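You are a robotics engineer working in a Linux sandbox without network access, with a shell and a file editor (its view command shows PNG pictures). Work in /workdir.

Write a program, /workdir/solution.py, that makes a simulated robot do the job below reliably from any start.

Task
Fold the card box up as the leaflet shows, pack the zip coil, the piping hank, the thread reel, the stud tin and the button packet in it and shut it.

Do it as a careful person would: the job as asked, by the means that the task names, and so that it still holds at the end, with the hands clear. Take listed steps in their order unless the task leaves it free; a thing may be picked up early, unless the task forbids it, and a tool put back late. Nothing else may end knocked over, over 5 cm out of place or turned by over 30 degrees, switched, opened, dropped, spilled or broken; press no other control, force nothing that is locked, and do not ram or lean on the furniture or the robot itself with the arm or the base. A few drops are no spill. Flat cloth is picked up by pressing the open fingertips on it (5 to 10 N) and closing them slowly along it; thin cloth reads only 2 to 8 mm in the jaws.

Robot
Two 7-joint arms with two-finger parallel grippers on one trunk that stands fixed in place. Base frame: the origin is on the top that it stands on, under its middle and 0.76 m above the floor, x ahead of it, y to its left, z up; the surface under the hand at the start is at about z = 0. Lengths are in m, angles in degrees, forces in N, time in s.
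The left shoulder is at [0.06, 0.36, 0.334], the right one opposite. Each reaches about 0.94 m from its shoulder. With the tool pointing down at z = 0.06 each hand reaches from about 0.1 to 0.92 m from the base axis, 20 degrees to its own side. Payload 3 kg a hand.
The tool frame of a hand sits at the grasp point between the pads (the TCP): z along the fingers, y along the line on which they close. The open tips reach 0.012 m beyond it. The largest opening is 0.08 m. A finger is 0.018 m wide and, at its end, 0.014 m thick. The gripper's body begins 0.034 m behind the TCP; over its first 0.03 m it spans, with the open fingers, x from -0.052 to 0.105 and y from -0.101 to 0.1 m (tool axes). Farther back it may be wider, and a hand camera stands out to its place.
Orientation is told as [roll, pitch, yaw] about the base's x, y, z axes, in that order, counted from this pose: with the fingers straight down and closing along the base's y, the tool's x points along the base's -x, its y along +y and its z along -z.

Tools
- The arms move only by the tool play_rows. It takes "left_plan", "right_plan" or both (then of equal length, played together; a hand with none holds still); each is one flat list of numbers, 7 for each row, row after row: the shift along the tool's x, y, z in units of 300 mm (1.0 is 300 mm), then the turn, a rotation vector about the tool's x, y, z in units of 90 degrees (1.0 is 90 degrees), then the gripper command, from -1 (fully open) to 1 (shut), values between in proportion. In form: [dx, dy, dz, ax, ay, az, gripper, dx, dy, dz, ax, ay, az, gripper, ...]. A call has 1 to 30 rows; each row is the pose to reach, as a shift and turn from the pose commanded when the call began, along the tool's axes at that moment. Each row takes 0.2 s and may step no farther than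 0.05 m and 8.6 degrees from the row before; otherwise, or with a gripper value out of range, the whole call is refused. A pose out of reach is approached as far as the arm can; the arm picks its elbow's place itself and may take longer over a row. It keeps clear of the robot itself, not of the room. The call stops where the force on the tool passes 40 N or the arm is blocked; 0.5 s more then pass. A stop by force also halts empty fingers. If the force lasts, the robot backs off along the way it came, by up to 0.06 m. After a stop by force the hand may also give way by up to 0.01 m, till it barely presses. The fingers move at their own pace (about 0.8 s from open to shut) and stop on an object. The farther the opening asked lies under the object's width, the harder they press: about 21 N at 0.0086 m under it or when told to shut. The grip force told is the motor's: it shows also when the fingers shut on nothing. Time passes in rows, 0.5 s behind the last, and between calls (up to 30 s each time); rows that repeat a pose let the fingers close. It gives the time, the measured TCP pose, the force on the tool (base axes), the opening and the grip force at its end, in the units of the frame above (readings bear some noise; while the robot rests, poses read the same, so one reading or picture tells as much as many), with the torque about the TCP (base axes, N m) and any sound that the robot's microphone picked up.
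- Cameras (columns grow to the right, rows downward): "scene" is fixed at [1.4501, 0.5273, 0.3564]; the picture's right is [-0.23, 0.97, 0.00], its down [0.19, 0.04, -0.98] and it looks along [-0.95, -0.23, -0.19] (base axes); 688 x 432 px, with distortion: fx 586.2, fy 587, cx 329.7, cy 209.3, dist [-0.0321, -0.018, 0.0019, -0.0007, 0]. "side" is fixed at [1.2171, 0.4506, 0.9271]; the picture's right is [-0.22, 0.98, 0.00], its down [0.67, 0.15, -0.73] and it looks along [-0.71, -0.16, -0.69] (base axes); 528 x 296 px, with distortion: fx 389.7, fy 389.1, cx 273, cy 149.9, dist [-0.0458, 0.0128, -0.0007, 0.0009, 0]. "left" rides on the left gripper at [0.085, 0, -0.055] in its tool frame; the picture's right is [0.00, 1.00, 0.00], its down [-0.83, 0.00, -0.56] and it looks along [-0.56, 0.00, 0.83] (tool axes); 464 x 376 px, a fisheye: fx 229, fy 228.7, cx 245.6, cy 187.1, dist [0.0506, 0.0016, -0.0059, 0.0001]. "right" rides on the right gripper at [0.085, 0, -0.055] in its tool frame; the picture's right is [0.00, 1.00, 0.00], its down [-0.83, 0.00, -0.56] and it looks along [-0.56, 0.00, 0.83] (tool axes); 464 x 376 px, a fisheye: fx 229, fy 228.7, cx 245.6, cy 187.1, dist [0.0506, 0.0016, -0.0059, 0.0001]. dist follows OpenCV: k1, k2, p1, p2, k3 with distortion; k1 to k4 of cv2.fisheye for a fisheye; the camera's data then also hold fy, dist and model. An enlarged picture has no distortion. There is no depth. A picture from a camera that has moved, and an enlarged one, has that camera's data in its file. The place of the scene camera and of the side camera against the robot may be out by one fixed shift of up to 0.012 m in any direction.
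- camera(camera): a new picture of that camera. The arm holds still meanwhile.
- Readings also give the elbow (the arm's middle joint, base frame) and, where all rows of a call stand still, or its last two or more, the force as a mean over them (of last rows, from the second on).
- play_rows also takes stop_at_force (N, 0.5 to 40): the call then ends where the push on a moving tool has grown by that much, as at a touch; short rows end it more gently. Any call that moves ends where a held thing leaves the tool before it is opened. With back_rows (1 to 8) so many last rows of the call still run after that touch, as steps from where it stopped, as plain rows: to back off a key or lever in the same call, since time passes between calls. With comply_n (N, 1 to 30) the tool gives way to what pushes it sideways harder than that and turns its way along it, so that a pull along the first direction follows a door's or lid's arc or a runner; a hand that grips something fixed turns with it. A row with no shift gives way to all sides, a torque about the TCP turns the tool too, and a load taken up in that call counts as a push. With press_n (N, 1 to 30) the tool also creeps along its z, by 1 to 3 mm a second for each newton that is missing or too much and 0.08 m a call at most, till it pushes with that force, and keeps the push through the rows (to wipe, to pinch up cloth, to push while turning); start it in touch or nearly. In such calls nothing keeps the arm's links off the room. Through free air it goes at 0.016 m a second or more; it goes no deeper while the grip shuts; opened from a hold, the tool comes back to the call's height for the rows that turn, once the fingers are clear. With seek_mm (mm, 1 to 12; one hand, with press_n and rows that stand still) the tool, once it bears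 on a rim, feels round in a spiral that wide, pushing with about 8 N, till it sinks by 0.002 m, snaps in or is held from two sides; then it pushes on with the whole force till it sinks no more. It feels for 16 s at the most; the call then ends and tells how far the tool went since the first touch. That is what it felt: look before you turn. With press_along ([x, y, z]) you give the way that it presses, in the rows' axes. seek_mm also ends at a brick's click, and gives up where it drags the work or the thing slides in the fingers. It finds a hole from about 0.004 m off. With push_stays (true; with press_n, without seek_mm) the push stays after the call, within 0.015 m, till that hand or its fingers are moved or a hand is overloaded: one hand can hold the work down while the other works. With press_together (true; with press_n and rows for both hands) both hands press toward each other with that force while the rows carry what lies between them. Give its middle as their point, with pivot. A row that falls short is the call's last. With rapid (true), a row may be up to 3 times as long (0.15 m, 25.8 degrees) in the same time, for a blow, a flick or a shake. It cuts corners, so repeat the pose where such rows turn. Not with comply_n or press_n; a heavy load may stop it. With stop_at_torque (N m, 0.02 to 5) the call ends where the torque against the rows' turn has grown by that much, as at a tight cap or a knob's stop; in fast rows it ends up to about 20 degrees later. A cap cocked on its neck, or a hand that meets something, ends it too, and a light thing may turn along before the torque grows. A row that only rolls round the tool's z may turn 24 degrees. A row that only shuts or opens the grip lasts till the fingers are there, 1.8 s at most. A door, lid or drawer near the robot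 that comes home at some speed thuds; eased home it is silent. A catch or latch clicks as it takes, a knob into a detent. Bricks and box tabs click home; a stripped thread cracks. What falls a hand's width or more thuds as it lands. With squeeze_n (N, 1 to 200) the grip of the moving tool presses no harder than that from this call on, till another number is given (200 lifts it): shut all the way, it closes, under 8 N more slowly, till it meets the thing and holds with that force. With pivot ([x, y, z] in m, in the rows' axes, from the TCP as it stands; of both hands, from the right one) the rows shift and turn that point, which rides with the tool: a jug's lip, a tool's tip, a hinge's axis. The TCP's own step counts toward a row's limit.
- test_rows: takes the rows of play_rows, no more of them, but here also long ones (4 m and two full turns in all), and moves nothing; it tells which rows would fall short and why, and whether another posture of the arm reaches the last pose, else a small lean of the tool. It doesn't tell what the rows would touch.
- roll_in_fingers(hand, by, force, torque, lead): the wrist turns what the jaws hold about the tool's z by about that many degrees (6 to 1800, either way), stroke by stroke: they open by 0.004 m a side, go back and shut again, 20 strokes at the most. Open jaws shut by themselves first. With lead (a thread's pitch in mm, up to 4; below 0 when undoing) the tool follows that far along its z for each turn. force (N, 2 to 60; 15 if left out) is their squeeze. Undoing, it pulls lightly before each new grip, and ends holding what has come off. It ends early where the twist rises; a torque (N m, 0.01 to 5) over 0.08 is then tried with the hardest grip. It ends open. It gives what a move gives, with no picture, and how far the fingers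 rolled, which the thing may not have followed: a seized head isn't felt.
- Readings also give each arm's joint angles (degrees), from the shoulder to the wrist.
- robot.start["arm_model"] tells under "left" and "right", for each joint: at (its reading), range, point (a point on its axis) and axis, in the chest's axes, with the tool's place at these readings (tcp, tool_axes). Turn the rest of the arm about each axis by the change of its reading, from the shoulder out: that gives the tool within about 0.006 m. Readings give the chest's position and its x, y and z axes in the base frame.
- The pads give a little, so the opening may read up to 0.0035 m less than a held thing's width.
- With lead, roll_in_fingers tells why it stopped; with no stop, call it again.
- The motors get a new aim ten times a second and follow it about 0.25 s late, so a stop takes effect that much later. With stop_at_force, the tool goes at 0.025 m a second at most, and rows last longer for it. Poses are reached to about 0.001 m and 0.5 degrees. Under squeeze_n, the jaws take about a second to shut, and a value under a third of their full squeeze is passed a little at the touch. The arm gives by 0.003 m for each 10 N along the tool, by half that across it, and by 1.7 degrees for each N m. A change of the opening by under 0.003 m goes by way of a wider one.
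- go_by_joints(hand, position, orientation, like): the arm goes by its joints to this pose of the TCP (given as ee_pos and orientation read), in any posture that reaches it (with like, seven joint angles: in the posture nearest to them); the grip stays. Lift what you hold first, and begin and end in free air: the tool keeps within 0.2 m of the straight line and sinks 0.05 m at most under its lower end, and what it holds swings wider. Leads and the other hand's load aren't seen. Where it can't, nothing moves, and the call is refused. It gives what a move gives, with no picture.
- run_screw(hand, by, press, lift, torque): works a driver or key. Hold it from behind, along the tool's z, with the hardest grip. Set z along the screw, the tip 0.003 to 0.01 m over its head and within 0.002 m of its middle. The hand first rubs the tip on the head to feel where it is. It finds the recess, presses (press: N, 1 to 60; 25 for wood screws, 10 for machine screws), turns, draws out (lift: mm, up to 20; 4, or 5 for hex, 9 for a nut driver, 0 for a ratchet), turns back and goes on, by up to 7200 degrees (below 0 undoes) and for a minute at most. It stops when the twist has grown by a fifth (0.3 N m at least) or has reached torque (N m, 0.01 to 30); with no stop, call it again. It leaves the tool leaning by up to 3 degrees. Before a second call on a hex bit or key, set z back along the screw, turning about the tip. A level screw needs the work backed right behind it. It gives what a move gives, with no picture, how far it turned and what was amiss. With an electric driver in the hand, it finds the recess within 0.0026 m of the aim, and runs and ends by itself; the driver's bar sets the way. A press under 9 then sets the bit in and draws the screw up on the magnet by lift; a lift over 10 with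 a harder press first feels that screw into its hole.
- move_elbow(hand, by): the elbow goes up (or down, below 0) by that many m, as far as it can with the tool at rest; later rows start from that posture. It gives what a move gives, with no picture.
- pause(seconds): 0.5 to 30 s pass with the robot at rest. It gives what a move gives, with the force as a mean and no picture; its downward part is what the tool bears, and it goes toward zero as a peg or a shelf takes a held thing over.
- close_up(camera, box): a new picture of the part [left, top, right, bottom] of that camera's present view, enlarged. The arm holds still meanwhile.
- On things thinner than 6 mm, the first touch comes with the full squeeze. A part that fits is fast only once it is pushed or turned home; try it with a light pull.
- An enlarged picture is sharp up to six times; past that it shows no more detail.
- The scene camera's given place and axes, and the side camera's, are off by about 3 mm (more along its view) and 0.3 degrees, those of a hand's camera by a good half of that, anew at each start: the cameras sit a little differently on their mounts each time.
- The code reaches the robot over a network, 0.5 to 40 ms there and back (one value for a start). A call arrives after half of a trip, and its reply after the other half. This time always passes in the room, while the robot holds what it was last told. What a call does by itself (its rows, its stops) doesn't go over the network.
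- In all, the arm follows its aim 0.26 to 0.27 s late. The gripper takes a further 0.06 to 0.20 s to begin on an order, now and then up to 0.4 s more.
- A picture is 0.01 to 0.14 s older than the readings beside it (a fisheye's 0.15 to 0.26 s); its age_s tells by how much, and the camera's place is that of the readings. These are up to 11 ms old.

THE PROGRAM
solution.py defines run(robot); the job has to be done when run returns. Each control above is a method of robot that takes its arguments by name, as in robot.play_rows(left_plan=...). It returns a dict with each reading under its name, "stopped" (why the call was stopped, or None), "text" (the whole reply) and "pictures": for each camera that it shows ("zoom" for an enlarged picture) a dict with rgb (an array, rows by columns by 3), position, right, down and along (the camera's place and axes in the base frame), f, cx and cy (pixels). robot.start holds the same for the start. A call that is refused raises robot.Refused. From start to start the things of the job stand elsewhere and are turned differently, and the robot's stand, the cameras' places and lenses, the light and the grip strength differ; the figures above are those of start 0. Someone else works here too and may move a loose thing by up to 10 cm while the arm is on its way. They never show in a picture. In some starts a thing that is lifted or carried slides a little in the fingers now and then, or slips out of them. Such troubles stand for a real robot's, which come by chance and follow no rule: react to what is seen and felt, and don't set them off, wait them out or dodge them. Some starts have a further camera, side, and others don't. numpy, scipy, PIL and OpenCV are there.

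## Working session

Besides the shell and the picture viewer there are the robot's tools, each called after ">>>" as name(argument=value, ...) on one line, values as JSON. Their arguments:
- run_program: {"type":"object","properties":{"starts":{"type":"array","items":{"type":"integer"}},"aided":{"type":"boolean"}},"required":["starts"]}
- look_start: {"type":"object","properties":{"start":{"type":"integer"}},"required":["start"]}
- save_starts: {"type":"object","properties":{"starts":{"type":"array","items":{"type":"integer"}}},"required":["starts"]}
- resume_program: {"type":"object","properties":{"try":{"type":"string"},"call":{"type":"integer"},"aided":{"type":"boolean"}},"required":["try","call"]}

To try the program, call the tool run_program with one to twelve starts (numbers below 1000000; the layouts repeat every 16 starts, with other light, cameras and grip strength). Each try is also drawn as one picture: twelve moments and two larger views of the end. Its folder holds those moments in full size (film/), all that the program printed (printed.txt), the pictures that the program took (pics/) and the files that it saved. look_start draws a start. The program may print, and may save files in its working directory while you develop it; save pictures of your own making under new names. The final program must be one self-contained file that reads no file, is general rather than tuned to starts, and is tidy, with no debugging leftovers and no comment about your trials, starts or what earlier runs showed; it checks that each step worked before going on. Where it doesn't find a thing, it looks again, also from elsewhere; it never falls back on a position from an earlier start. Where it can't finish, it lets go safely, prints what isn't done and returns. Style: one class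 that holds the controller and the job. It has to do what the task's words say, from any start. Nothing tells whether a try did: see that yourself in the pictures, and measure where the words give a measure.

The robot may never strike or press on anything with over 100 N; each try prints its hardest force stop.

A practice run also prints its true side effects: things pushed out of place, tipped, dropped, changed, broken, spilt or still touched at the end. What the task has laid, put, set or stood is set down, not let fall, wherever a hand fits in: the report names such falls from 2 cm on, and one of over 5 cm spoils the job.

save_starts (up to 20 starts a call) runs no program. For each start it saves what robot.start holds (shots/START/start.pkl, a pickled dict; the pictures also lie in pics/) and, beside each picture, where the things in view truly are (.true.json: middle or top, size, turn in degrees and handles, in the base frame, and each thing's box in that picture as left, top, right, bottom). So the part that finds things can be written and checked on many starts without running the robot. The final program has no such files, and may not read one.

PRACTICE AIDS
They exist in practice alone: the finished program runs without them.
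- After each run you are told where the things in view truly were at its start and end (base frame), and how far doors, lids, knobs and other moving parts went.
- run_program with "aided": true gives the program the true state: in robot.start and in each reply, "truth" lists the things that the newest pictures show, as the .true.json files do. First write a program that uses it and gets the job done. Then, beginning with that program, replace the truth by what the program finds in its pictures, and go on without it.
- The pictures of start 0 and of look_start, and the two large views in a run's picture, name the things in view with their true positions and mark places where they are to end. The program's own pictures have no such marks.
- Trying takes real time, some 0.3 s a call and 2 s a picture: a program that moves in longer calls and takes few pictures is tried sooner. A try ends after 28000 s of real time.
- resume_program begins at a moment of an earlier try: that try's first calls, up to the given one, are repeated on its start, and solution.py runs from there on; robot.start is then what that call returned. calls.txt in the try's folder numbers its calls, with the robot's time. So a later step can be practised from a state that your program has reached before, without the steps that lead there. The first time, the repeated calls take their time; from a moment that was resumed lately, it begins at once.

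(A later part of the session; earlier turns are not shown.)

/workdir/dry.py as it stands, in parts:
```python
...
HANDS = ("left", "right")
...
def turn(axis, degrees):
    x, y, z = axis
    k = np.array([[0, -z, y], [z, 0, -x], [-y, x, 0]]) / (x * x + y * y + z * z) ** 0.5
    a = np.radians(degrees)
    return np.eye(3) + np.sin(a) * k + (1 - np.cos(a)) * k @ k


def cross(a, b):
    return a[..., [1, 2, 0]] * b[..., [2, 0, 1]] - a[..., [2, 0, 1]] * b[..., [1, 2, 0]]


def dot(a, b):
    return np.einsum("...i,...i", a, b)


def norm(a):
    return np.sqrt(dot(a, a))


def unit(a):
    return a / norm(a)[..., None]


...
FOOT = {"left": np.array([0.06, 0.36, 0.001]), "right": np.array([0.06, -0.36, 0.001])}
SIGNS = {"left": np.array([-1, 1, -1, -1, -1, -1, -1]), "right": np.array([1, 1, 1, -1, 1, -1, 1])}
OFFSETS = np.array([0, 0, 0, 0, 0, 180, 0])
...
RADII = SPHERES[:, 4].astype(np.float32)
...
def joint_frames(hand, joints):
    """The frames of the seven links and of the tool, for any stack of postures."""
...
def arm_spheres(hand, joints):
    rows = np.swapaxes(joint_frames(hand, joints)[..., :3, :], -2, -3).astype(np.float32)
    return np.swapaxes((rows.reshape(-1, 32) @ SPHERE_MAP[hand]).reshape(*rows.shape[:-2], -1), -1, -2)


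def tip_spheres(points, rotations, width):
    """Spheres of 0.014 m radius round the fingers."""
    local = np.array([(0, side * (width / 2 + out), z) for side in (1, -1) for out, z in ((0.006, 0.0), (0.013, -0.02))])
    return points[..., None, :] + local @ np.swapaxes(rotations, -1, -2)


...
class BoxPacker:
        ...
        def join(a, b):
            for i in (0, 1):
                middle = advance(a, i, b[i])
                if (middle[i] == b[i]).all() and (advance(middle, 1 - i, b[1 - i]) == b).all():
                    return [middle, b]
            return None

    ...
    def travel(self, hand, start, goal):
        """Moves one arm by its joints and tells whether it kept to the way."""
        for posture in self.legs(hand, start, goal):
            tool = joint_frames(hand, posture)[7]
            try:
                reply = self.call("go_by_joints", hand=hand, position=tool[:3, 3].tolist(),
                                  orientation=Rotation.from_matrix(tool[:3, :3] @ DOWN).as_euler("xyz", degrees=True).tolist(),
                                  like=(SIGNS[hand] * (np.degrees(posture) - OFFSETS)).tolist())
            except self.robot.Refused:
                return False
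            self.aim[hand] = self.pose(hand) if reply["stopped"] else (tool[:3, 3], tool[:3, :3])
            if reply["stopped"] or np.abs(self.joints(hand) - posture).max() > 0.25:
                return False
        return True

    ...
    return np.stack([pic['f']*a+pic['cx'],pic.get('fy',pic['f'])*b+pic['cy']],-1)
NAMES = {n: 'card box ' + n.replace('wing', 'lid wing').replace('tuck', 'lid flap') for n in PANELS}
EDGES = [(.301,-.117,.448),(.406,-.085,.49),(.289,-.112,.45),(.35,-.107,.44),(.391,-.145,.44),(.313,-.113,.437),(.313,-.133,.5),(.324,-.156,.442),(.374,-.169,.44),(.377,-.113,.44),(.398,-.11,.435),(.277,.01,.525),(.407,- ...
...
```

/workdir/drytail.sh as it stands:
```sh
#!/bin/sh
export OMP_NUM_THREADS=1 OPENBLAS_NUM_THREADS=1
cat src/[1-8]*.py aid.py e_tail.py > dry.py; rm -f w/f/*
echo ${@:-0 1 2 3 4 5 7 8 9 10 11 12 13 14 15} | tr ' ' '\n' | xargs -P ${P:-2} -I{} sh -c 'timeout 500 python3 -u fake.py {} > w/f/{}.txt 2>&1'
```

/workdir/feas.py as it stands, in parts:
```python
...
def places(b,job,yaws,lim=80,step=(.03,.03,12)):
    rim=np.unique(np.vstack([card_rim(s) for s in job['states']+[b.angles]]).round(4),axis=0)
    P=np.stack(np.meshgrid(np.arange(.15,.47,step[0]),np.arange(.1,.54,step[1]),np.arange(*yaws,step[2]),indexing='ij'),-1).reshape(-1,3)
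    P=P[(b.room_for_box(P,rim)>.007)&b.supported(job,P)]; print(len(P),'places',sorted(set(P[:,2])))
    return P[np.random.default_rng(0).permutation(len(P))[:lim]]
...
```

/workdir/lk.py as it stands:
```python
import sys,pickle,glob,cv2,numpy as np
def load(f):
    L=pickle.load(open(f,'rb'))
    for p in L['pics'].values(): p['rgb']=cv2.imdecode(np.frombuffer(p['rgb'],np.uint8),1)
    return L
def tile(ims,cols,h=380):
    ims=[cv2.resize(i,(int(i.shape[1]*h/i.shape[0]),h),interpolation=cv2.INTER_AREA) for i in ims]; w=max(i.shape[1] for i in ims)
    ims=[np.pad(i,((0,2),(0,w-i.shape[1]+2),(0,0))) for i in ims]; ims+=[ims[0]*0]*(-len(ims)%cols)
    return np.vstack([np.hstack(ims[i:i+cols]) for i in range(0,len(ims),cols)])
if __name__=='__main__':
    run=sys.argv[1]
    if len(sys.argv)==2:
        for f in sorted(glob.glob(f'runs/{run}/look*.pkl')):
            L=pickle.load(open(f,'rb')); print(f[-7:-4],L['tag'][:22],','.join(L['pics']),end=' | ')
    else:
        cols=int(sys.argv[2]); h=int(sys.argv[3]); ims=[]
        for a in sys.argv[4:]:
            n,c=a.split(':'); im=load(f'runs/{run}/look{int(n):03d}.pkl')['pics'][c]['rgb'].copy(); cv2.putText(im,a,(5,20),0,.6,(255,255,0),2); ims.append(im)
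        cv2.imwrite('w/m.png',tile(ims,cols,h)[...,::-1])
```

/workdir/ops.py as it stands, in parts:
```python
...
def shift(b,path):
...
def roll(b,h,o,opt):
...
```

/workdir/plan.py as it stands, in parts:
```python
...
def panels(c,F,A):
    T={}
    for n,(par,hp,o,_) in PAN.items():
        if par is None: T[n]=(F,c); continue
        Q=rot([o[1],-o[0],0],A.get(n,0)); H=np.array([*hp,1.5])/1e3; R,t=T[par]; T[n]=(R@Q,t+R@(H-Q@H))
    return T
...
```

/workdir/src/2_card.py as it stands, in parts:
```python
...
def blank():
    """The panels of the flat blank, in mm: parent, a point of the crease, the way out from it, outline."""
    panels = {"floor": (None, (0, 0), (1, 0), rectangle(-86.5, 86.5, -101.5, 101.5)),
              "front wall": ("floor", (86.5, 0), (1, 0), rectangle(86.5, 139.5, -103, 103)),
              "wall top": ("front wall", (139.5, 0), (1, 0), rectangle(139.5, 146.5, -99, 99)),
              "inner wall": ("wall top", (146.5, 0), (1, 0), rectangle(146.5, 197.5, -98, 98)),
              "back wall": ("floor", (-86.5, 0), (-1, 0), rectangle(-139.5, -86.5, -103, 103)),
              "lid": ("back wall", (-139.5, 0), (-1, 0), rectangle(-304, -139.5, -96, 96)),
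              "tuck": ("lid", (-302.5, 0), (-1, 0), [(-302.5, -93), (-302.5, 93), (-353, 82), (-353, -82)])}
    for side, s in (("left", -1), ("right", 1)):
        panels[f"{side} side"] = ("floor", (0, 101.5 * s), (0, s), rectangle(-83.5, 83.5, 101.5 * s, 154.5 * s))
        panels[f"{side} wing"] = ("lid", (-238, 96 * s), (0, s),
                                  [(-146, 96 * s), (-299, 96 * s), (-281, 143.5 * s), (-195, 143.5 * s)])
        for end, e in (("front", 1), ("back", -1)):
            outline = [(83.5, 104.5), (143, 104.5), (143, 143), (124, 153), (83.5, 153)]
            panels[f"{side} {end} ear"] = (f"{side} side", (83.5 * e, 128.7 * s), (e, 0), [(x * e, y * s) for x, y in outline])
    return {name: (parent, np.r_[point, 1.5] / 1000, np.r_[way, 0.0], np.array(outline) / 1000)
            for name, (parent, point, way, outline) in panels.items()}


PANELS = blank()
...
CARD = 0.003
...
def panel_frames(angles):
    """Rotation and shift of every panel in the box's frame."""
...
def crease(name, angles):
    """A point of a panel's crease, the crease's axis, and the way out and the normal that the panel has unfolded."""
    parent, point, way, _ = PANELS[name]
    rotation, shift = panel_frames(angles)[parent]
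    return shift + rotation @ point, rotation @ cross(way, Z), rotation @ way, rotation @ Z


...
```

View /workdir/w/m.png

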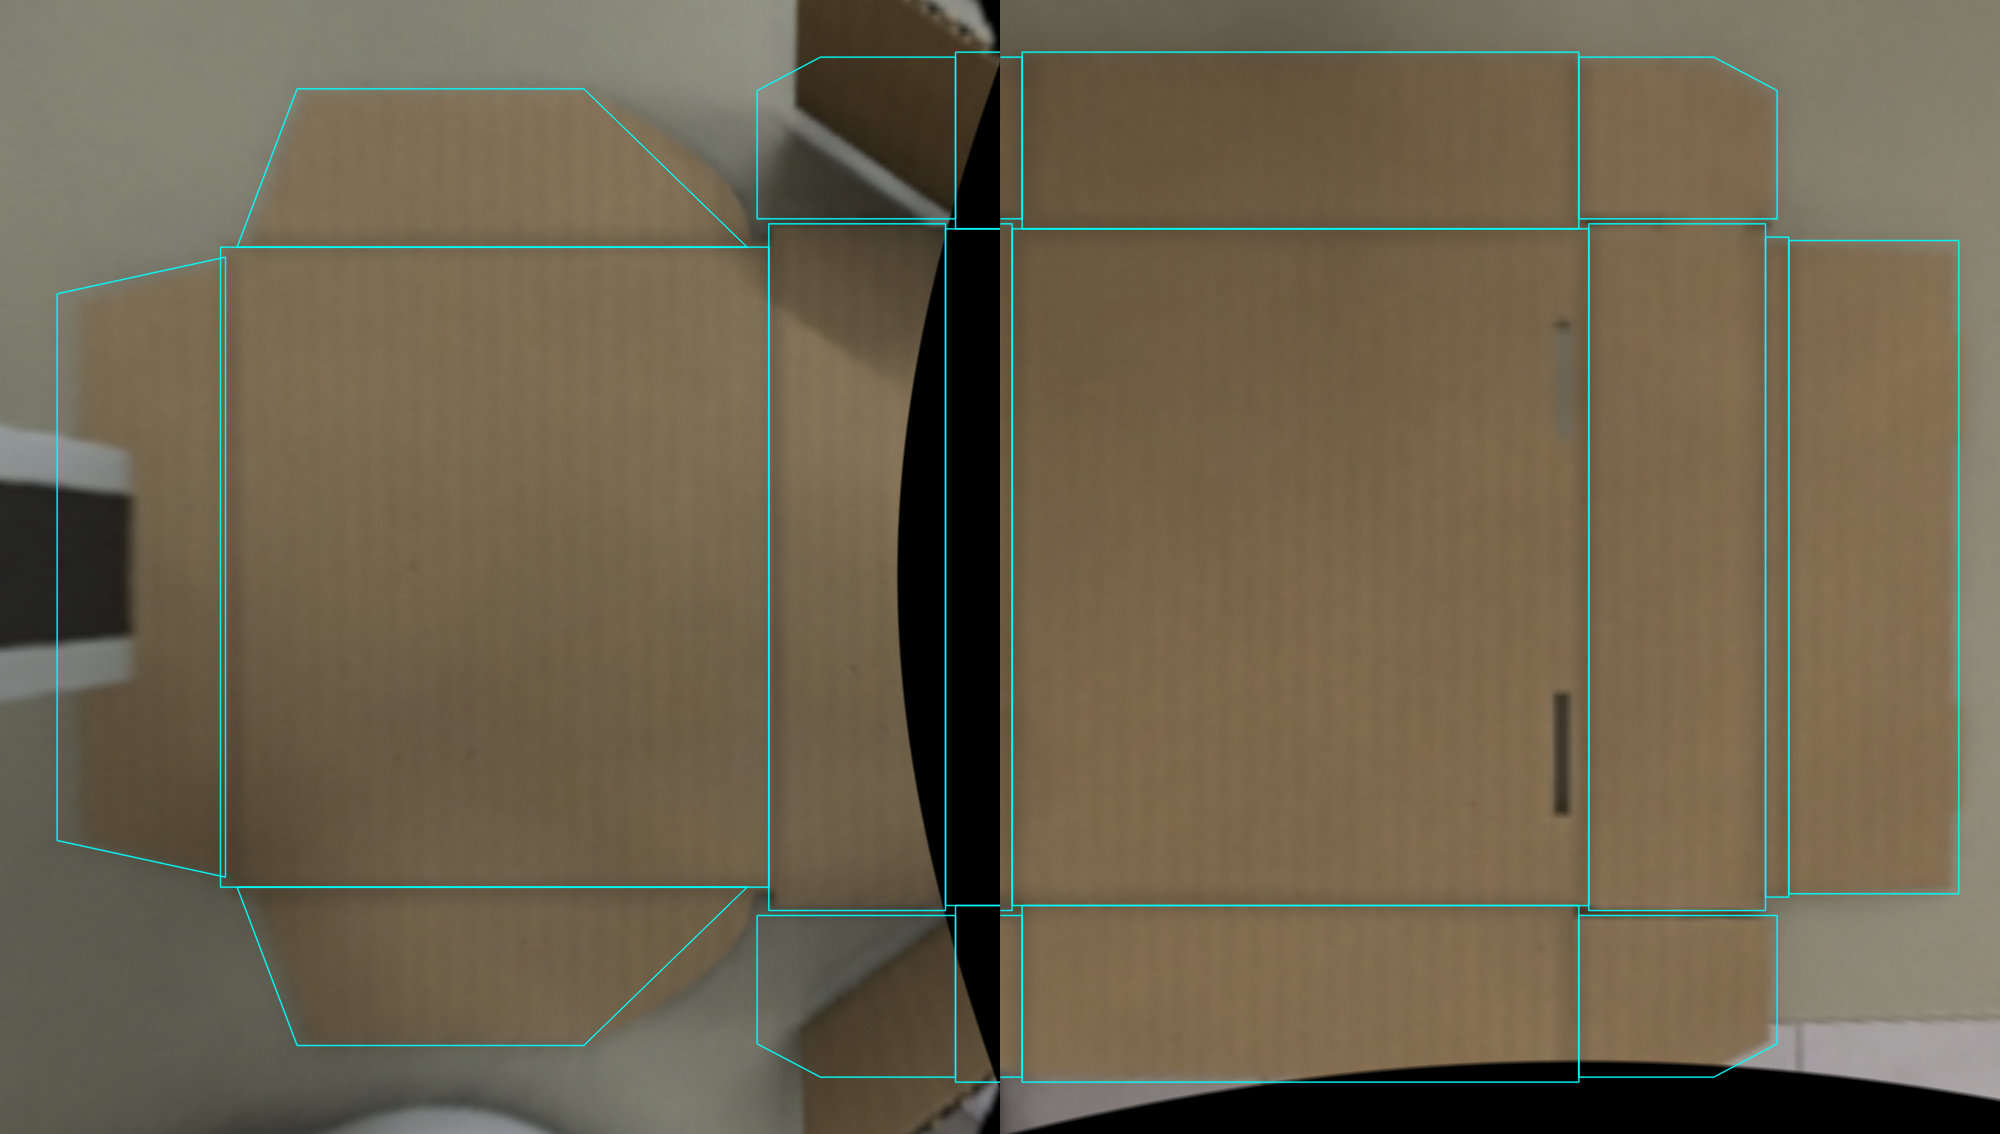

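```bash
cd /workdir; cp -r src old/src_ctx13a; python3 - <<'E'
import re
s=open('src/2_card.py').read()
s=s.replace("""        panels[f"{side} wing"] = ("lid", (-238, 96 * s), (0, s),
                                  [(-146, 96 * s), (-299, 96 * s), (-281, 143.5 * s), (-195, 143.5 * s)])""","""        outline = [(-146, 96), (-299, 96), (-281, 143.5), (-193, 143.5), (-168, 129), (-152, 114)]
        panels[f"{side} wing"] = ("lid", (-238, 96 * s), (0, s), [(x, y * s) for x, y in outline])""")
open('src/2_card.py','w').write(s)
E
cat > src/3_sight.py <<'E'
# ------------------------------------------------------------------------------------------------------------- sight

def colours(rgb):
    """Lightness, warmth and greenness as logarithms, which exposure and colour cast only shift."""
    red, green, blue = np.moveaxis(np.log(np.asarray(rgb, np.float32) + 4), -1, 0)
    return np.stack([(red + green + blue) / 3, red - blue, 2 * green - red - blue], -1)


def mounted(view, error):
    """The view with its camera shifted and turned a little in its own axes."""
    axes = np.stack([view["right"], view["down"], view["along"]], 1)
    return dict(view, origin=view["position"] + axes @ error[:3], axes=axes @ Rotation.from_rotvec(error[3:]).as_matrix())


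def project(view, points):
    x, y, z = np.moveaxis((points - view["origin"]) @ view["axes"], -1, 0)
    radius = np.hypot(x, y) + 1e-9
    angle = np.minimum(np.arctan2(radius, z), 1.45)
    scale = (angle * np.polyval([*view["dist"][::-1], 1], angle ** 2) if view.get("model") == "fisheye" else np.tan(angle)) / radius
    return np.stack([view["cx"] + view["f"] * scale * x, view["cy"] + view.get("fy", view["f"]) * scale * y], -1)


def sample(view, pixels):
    """The three colours and the free range at the pixels."""
    count = pixels.size // 2
    grid = np.resize(pixels.astype(np.float32), (count // 512 + 1, 512, 2))
    return cv2.remap(view["maps"], grid, None, cv2.INTER_LINEAR).reshape(-1, 4)[:count].reshape(*pixels.shape[:-1], 4)


def free_range(view, centres, radii):
    """For each pixel, how far the camera sees before one of the spheres is in the way."""
    rows, columns = np.indices(view["rgb"].shape[:2])
    lit = np.hypot(columns - view["cx"], rows - view["cy"]) < 1.06 * view["f"]
    depth, distance = np.where(lit, 3, 0).astype(np.float32), norm(centres - view["origin"])
    rays, sines = unit(centres - view["origin"]), np.minimum(radii / distance, 1)
    across, around = unit(cross(rays, view["axes"][:, 0] + 0.01)), np.linspace(0, 2 * np.pi, 14, endpoint=False)[:, None, None]
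    cones = rays * np.sqrt(1 - sines ** 2)[:, None] + sines[:, None] * (np.cos(around) * across + np.sin(around) * cross(rays, across))
    outlines, ahead = project(view, view["origin"] + cones).astype(np.int32), cones @ view["axes"][:, 2]
    for i in np.argsort(radii - distance):
        if sines[i] < 0.9 and ahead[:, i].max() > 0.3 and ahead[:, i].min() > -0.7:
            cv2.fillPoly(depth, [outlines[:, i]], float(distance[i] - radii[i]))
    return depth * lit


def cardness(values):
    """How much colours, counted from that of the flat card, look like card."""
    return np.clip(1.1 + values[..., 1] / 0.22, 0, 1) * np.clip(2 - np.abs(values[..., 2] - 0.3 * values[..., 1]) / 0.25, 0, 1)


def search(score, centre, spread, count=600, rounds=7):
    """The parameters within centre ± spread that score best, and their score; each round samples round the best so far."""
    random, spread = np.random.default_rng(0), np.array(spread, float)
    tried = np.vstack([centre, centre + spread * random.uniform(-1, 1, (count, len(spread)))])
    scores, step = score(tried), spread * 2 / count ** (1 / np.count_nonzero(spread))
    for k in range(rounds):
        best = np.argsort(-scores)[:max(24 >> k, 3)]
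        fresh = tried[random.choice(best, 240 >> min(k, 1))] + step * 0.6 ** k * random.normal(0, 0.6, (240 >> min(k, 1), len(spread)))
        tried, scores = np.vstack([tried[best], fresh]), np.r_[scores[best], score(fresh)]
    return tried[scores.argmax()], scores.max()


def placed(points, places):
    """The points (n, 3) at each of the places (x, y, yaw)."""
    yaw = np.radians(places[:, 2:3])
    c, s = np.cos(yaw), np.sin(yaw)
    x, y, z = points.T
    return np.stack([places[:, :1] + c * x - s * y, places[:, 1:2] + s * x + c * y, z + 0 * c], -1)


# A state of the card is its place followed by the angles of all panels but the floor, so panel i turns by entry i + 2.
ORDER = list(PANELS)


def lineage(name):
    return [] if name is None else [name] + lineage(PANELS[name][0])


def panel_borders():
    """For each panel the lines of its outline, as outward normal and offset."""
    borders = np.zeros((len(ORDER), 6, 3)) - Z
    for i, (*_, outline) in enumerate(PANELS.values()):
        normals = unit(np.roll(outline, -1, 0) - outline) @ [[0, -1], [1, 0]]
        normals *= np.sign(dot(normals, outline - outline.mean(0)))[:, None]
        borders[i, :len(outline)] = np.c_[normals, -dot(normals, outline)]
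    return borders


def panel_edges():
    """Points along the cut edges and creases: their panel, whether they are cut, and point, tangent, way out and normal."""
    found = []
    for i, (parent, _, _, outline) in enumerate(PANELS.values()):
        for a, b, border in zip(outline, np.roll(outline, -1, 0), BORDERS[i]):
            count = max(round(norm(b - a) / 0.01), 1)
            for point in a + (b - a) * (np.arange(count)[:, None] + 0.5) / count:
                beyond = [ORDER[j] for j in np.flatnonzero((BORDERS @ np.r_[point + 0.001 * border[:2], 1] < 0).all(1))]
                if not beyond or parent in beyond:
                    found.append((i, not beyond, np.c_[np.r_[point, CARD / 2], np.r_[unit(b - a), 0], np.r_[border[:2], 0], Z]))
    return [np.array(column) for column in zip(*found)]


BORDERS = panel_borders()
EDGE_PANEL, EDGE_CUT, EDGE_FRAME = panel_edges()
TURNS_WITH = np.array([[other in lineage(name) for other in ORDER] for name in ORDER])
CREASES = np.array([(point, cross(way, Z)) if parent else (0 * Z, Z) for parent, point, way, _ in PANELS.values()])


def card_poses(states):
    """Rotations and shifts of all panels in the base frame, for a stack of states."""
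    folds = Rotation.from_rotvec((np.radians(states[:, 2:, None]) * CREASES[:, 1]).reshape(-1, 3)).as_matrix().reshape(len(states), -1, 3, 3)
    rotations, shifts = folds.copy(), CREASES[:, 0] - dot(folds, CREASES[:, None, 0])
    shifts[:, 0, :2] = states[:, :2]
    for i, name in enumerate(ORDER[1:], 1):
        parent = ORDER.index(PANELS[name][0])
        rotations[:, i], shifts[:, i] = rotations[:, parent] @ folds[:, i], shifts[:, parent] + dot(rotations[:, parent], shifts[:, i, None])
    return rotations, shifts


def card_range(origin, rays, rotations, shifts):
    """How far rays (states, n, 3) go till they meet the card."""
    start = (origin - shifts)[:, :, None] @ rotations
    ways = rays[:, None].astype(np.float32) @ rotations.astype(np.float32)
    reach = (CARD / 2 - start[..., 2]).astype(np.float32) / (ways[..., 2] + 1e-9)
    inside = BORDERS[..., :2].astype(np.float32) @ np.swapaxes(start[..., :2].astype(np.float32) + reach[..., None] * ways[..., :2], -1, -2)
    return np.where((inside < -BORDERS[..., 2:]).all(2) & (reach > 0), reach, 9).min(1)


def edge_evidence(view, poses, chosen, offsets):
    """How well a picture bears out the chosen edges, moved sideways by the offsets (m), for each of the poses.

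    Against the room the card shows as a step in colour, against other card as one in lightness; a cut edge that faces
    the camera is a dark line. Gives for the points in view: their state and edge, the evidence, the point, the way sideways.
    """
    (rotations, shifts), panel = poses, EDGE_PANEL[chosen]
    points, along, outward, face = np.moveaxis(rotations[:, panel] @ EDGE_FRAME[chosen], -1, 0)
    points = points + shifts[:, panel]
    distance, rays = norm(points - view["origin"]), unit(points - view["origin"])
    side = cross(along, rays)
    length, side = norm(side), unit(side) * np.sign(dot(side, outward) + 1e-9)[..., None]
    before, beyond = np.split(card_range(view["origin"], np.hstack([rays, unit(rays + side * 0.0035 / distance[..., None])]), *poses), 2, 1)
    cut, pixels = np.broadcast_to(EDGE_CUT[chosen], distance.shape), project(view, points)
    shown = ((before > distance - 0.001) & (length > 0.25) & (sample(view, pixels)[..., 3] > distance) & (points[..., 2] > -0.002)
             & (beyond > distance + np.where(cut, -0.02, 0.015)))
    state, edge = np.nonzero(shown)
    points, along, outward, face, side, rays, distance, length, beyond, cut, pixels = (
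        a[shown] for a in (points, along, outward, face, side, rays, distance, length, beyond, cut, pixels))
    half, blur = np.where(cut, np.abs(dot(face, side)), 1) * CARD / 2, np.maximum(1.6 * distance / view["f"], 0.001)
    dark = cut & (dot(outward, rays) < 0) & (half > 0.25 * blur)
    taps = np.stack([np.where(dark, -half, half) - blur, 0 * half, half + blur], 1)[:, :, None] + offsets
    sideways, lengthways = ((project(view, points + 0.001 * way) - pixels) * 1000 for way in (side, along))
    pixels = pixels[:, None, None] + taps[..., None] * sideways[:, None, None]
    inner, middle, outer = np.moveaxis(sum(sample(view, pixels + k * lengthways[:, None, None]) for k in (-0.0025, 0, 0.0025)) / 3, 1, 0)
    broad, free = (dot(side, outward) > 0.12)[:, None], (beyond > 2)[:, None]
    inside, outside = cardness(inner), cardness(outer)
    line = np.clip((np.minimum(inner[..., 0], outer[..., 0] + 0.1 * free) - middle[..., 0]) / 0.3, 0, 1)
    step = np.where(free, np.maximum(inside - outside, 0), 0.5 * inside * outside * np.clip(np.abs(inner - outer)[..., 0] / 0.25, 0, 1))
    evidence = np.where(dark[:, None], np.where(broad, inside * (line + 0.4 * step * (1 - line)), line), step * broad) - 0.6 * broad * (1 - inside) ** 2
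    evidence *= length[:, None] * (np.minimum(inner[..., 3], outer[..., 3]) > distance[:, None])
    return state, chosen[edge], evidence, points, side


def scan_panel(views, state, name, angles, doubt):
    """The one of the angles at which a panel shows best; `doubt` is how many degrees it may be off at little cost."""
    i = ORDER.index(name)
    states = np.tile(state, (len(angles), 1))
    states[:, i + 2] = angles
    poses, chosen = card_poses(states), np.flatnonzero(EDGE_PANEL == ORDER.index("inner wall" if name == "wall top" else name))
    score = -np.log1p(((angles - state[i + 2]) / doubt) ** 2)
    for view in views:
        index, _, evidence, _, _ = edge_evidence(view, poses, chosen, np.array([-0.0016, -0.0008, 0, 0.0008, 0.0016]))
        score += np.bincount(index, (evidence - [0.1, 0.03, 0, 0.03, 0.1]).max(1) * evidence.any(1), len(angles))
    return angles[score.argmax()]


def fit_card(views, state, doubts, mounts, play, windows, without=()):
    """Moves the card's state and the cameras' mounting errors till the edges lie on those in the pictures.

    `doubts` and `play` tell how far these may be off, `windows` how far from an edge it is sought in each round.
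    Gives both, the doubts that remain, and for each panel how much of it is in view and how much of that is borne out.
    """
    cameras, size = list(mounts), len(state)
    prior, spread = np.concatenate([state, *mounts.values()]), np.concatenate([doubts, *[play[camera] for camera in cameras]])
    chosen, now = np.flatnonzero(~TURNS_WITH[:, [ORDER.index(name) for name in without]].any(1)[EDGE_PANEL]), prior.copy()
    for window in windows:
        rotations, shifts = poses = card_poses(now[None, :size])
        pivots, axes = shifts[0] + dot(rotations[0], CREASES[:, None, 0]), dot(rotations[0], CREASES[:, None, 1])
        offsets = np.linspace(-2.2, 2.2, 2 * int(2.2 * window / 0.0007) + 1) * window
        rows, misses, weights, support = [], [], [], np.zeros((2, len(ORDER)))
        for view in views:
            at = size + 6 * cameras.index(view["camera"])
            view = mounted(view, now[at:at + 6])
            _, edge, evidence, points, side = edge_evidence(view, poses, chosen, offsets)
            share = np.maximum(evidence, 0) ** 2 * np.exp(-(offsets / window) ** 2 / 2)
            share = np.maximum(share - 0.3 * share.max(1, keepdims=True), 0) + 1e-9
            miss = share @ offsets / share.sum(1)
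            scatter = share @ offsets ** 2 / share.sum(1) - miss ** 2
            row, rays = np.zeros((len(edge), len(now))), points - view["origin"]
            row[:, :2], row[:, at:at + 3], row[:, at + 3:at + 6] = side[:, :2], -side @ view["axes"], cross(side, rays) @ view["axes"]
            row[:, 2:size] = np.radians(dot(cross(axes, points[:, None] - pivots), side[:, None])) * TURNS_WITH[EDGE_PANEL[edge]]
            rows, misses = rows + [row], misses + [miss]
            weights.append(0.3 * np.maximum(evidence.max(1), 0) ** 2 / (scatter + 0.0005 ** 2 + (0.6 * norm(rays) / view["f"]) ** 2))
            support += [np.bincount(EDGE_PANEL[edge], w, len(ORDER)) for w in (evidence.any(1), evidence.max(1))]
        rows, misses, weights, step = np.vstack(rows) * spread, np.concatenate(misses), np.concatenate(weights), np.zeros(len(now))
        for scale in (1.5, 0.8, 0.5):
            weighted = rows.T * weights / (1 + ((misses - rows @ step) / (scale * window)) ** 2)
            variance = np.linalg.inv(weighted @ rows + np.eye(len(now)))
            step = variance @ (weighted @ misses + (prior - now) / spread)
        now += step * spread
    return now[:size], dict(zip(cameras, now[size:].reshape(-1, 6))), (np.sqrt(variance.diagonal()) * spread)[:size], support
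E
cat > vt.py <<'E'
# offline vision bench
import sys,glob,pickle,time,os
os.environ['OMP_NUM_THREADS']=os.environ['OPENBLAS_NUM_THREADS']='1'
import lk
exec(''.join(open(f).read() for f in sorted(glob.glob('src/[1-8]*.py'))))
cv2.setNumThreads(1)
np.set_printoptions(suppress=True,precision=1,linewidth=200)
NAMES = {n: 'card box ' + n.replace('wing', 'lid wing').replace('tuck', 'lid flap') for n in PANELS}
SHORT={n:''.join(w[0] for w in n.split()).upper() if ' ' in n else n for n in PANELS}
def truth(L):
    T=L['truth']
    if 'card box' not in T: return None,{}
    b=T['card box']; yaw=b['yaw']-90; ref=L['place'][2]; yaw=(yaw-ref+180)%360-180+ref
    A={n:T[m]['now'] for n,m in NAMES.items() if m in T and 'now' in T[m]}
    F=panel_frames({**L['angles'],**A}); P=[np.zeros(2)]; Q=[b['centre'][:2]]
    for n in A:
        if 'wing' in n or 'ear' in n or any(p not in A for p in lineage(n)[1:-1]): continue
        P.append(crease(n,{**L['angles'],**A})[0][:2]); Q.append(T[NAMES[n]]['pivot'][:2])
    P,Q=np.array(P),np.array(Q); P=P@turn(Z,yaw)[:2,:2].T; p,q=P-P.mean(0),Q-Q.mean(0)
    d=(p[:,0]*q[:,1]-p[:,1]*q[:,0]).sum()/((p*p).sum()+.003); 
    return np.r_[Q.mean(0)-turn(Z,np.degrees(d))[:2,:2]@P.mean(0),yaw+np.degrees(d)],A
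def draw(view,state):
    im=view['rgb'].copy(); im[view['maps'][...,3]<2]//=2
    im=cv2.resize(im,None,fx=2,fy=2)
    _,e,ev,p,_=edge_evidence(view,card_poses(state[None]),np.arange(len(EDGE_PANEL)),np.array([-.0007,0,.0007]))
    for q,v in zip(project(view,p),ev.max(1)): cv2.circle(im,tuple(((q*2+.5)*16).astype(int)),32,(0,255,0) if v>.4 else (255,255,0) if v>.1 else (0,200,255) if v>-.1 else (255,0,0),-1,cv2.LINE_AA,4)
    return im
E
cat > t.py <<'E'
exec(open('vt.py').read())
def occl(R,T):
    C=[];r=[]
    for h in HANDS:
        q=np.radians(SIGNS[h]*R[f'{h}_joint angles']+OFFSETS); tool=joint_frames(h,q)[7]
        C+=[arm_spheres(h,q),tip_spheres(tool[:3,3],tool[:3,:3],R[f'{h}_grip_width']),FOOT[h]+np.array([(0,0,0),(-.07,0,0),(0,0,.09),(-.06,0,.08)])]; r+=[RADII,[.016,.02]*2,[.1,.1,.08,.085]]
    return np.vstack(C),np.concatenate(r)
def mk(pic,cam,L,mount):
    v=mounted(dict(pic,camera=cam),mount)
    v['maps']=np.dstack([colours(cv2.GaussianBlur(pic['rgb'].astype(np.float32),(0,0),.7)),free_range(v,*occl(L['readings'],L['truth']))]); return v
run=sys.argv[1]
Ls=[lk.load(f'runs/{run}/look{n:03d}.pkl') for n in (3,4,5)]
place,A=truth(Ls[0]); state=np.r_[place,np.zeros(14)]; mounts={c:np.zeros(6) for c in ('scene','left','right')}
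t=time.time()
V=[mk(p,'scene' if c=='zoom' else c,L,np.zeros(6)) for L in Ls for c,p in L['pics'].items()]
pts=placed(np.array([(x,y,.003) for x in np.linspace(-.05,.05,9) for y in np.linspace(-.06,.06,9)]),place[None])[0]
for v in V:
    s=sample(v,project(v,pts)); s=s[s[:,3]>norm(pts-v['origin'])]; tint=np.median(s[:,:3],0); print(v['camera'],len(s),tint*100,(np.median(v['maps'][...,:3].reshape(-1,3),0)-tint)*100); v['maps'][...,:3]-=tint
print(time.time()-t)
play={'scene':np.r_[[.008]*3,[.005]*3],'left':np.r_[[.0012]*3,[.003]*3]}; play['right']=play['left']
st,m,d,sup=fit_card(V,state,np.r_[.02,.02,5,[.01]*14],mounts,play,(.012,.008,.005,.003,.002,.0015,.0015))
print(time.time()-t,(st-state)[:3]*[1000,1000,1],d[:3]*[1000,1000,1],{k:v*1000 for k,v in m.items()},sup)
cv2.imwrite('w/m.png',lk.tile([draw(mounted(v,m[v['camera']]),st) for v in V[:3]+V[4:5]],2,700)[...,::-1])
E
timeout 100 python3 t.py 073_start34
```

```text
Traceback (most recent call last):
  File "/workdir/t.py", line 15, in <module>
    V=[mk(p,'scene' if c=='zoom' else c,L,np.zeros(6)) for L in Ls for c,p in L['pics'].items()]
       ~~^^^^^^^^^^^^^^^^^^^^^^^^^^^^^^^^^^^^^^^^^^^^^
  File "/workdir/t.py", line 10, in mk
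    v['maps']=np.dstack([colours(cv2.GaussianBlur(pic['rgb'].astype(np.float32),(0,0),.7)),free_range(v,*occl(L['readings'],L['truth']))]); return v
                                                                                           ~~~~~~~~~~^^^^^^^^^^^^^^^^^^^^^^^^^^^^^^^^^^^
  File "<string>", line 695, in free_range
cv2.error: OpenCV(4.12.0) /io/opencv/modules/imgproc/src/drawing.cpp:2426: error: (-215:Assertion failed) p.checkVector(2, CV_32S) > 0 in function 'fillPoly'
```

View /workdir/w/m.png

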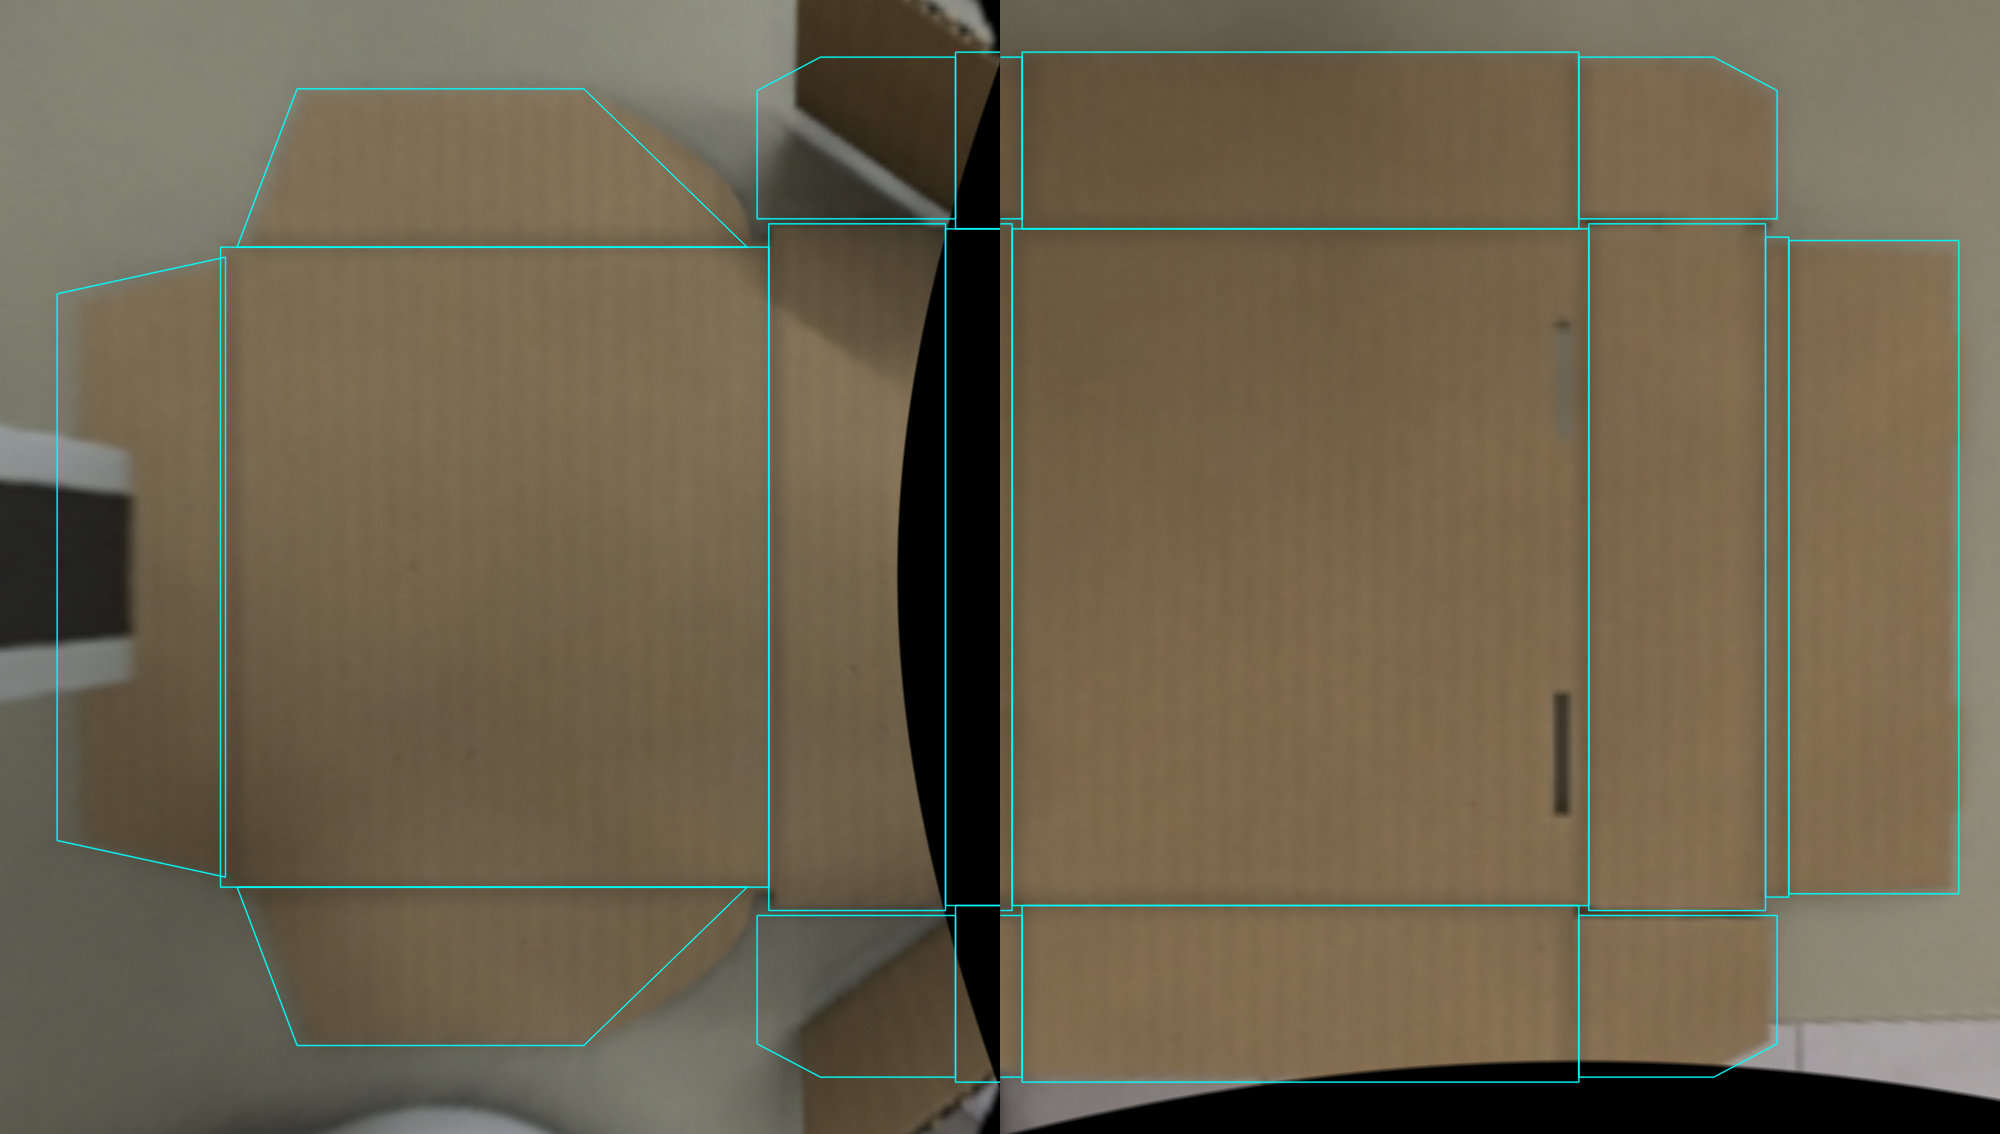

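```bash
cd /workdir; sed -i 's/cv2.fillPoly(depth, \[outlines\[:, i\]\]/cv2.fillPoly(depth, [outlines[:, i].copy()]/' src/3_sight.py; timeout 100 python3 t.py 073_start34
```

```text
left 81 [463.9  49.2  13.1] [  0.1 -33.5  -5.5]
scene 81 [468.4  42.4  14.6] [  6.4 -27.9  -1.5]
left 81 [462.   49.   12.9] [  4.7 -31.1  -3.7]
scene 81 [468.7  42.4  14.4] [  6.1 -27.9  -1.4]
right 81 [461.4  41.1  13. ] [ 11.4 -32.7  -4.7]
scene 81 [470.6  42.4  14.8] [  8.  -28.4  -1.8]
0.27280306816101074
0.49013376235961914 [-0.4 -1.1 -0. ] [0.6 0.7 0.1] {'scene': array([-6. ,  6.8, -8. , -2. ,  0.4, -1.3]), 'left': array([ 0.8,  1.1, -2.2, -1. ,  0.9, -0.1]), 'right': array([-0.2,  1.3, -1.1, -2.8, -0.4, -0.6])} [[  0.   59.   11.  164.   36.    8.   50.  102.  113.   96.   96.   88.    0.   82.   20. ]
 [  0.   13.9   5.1 138.2   8.1   3.   36.4  66.3  73.2  54.   52.2  54.8   0.   48.1  10.5]]
```

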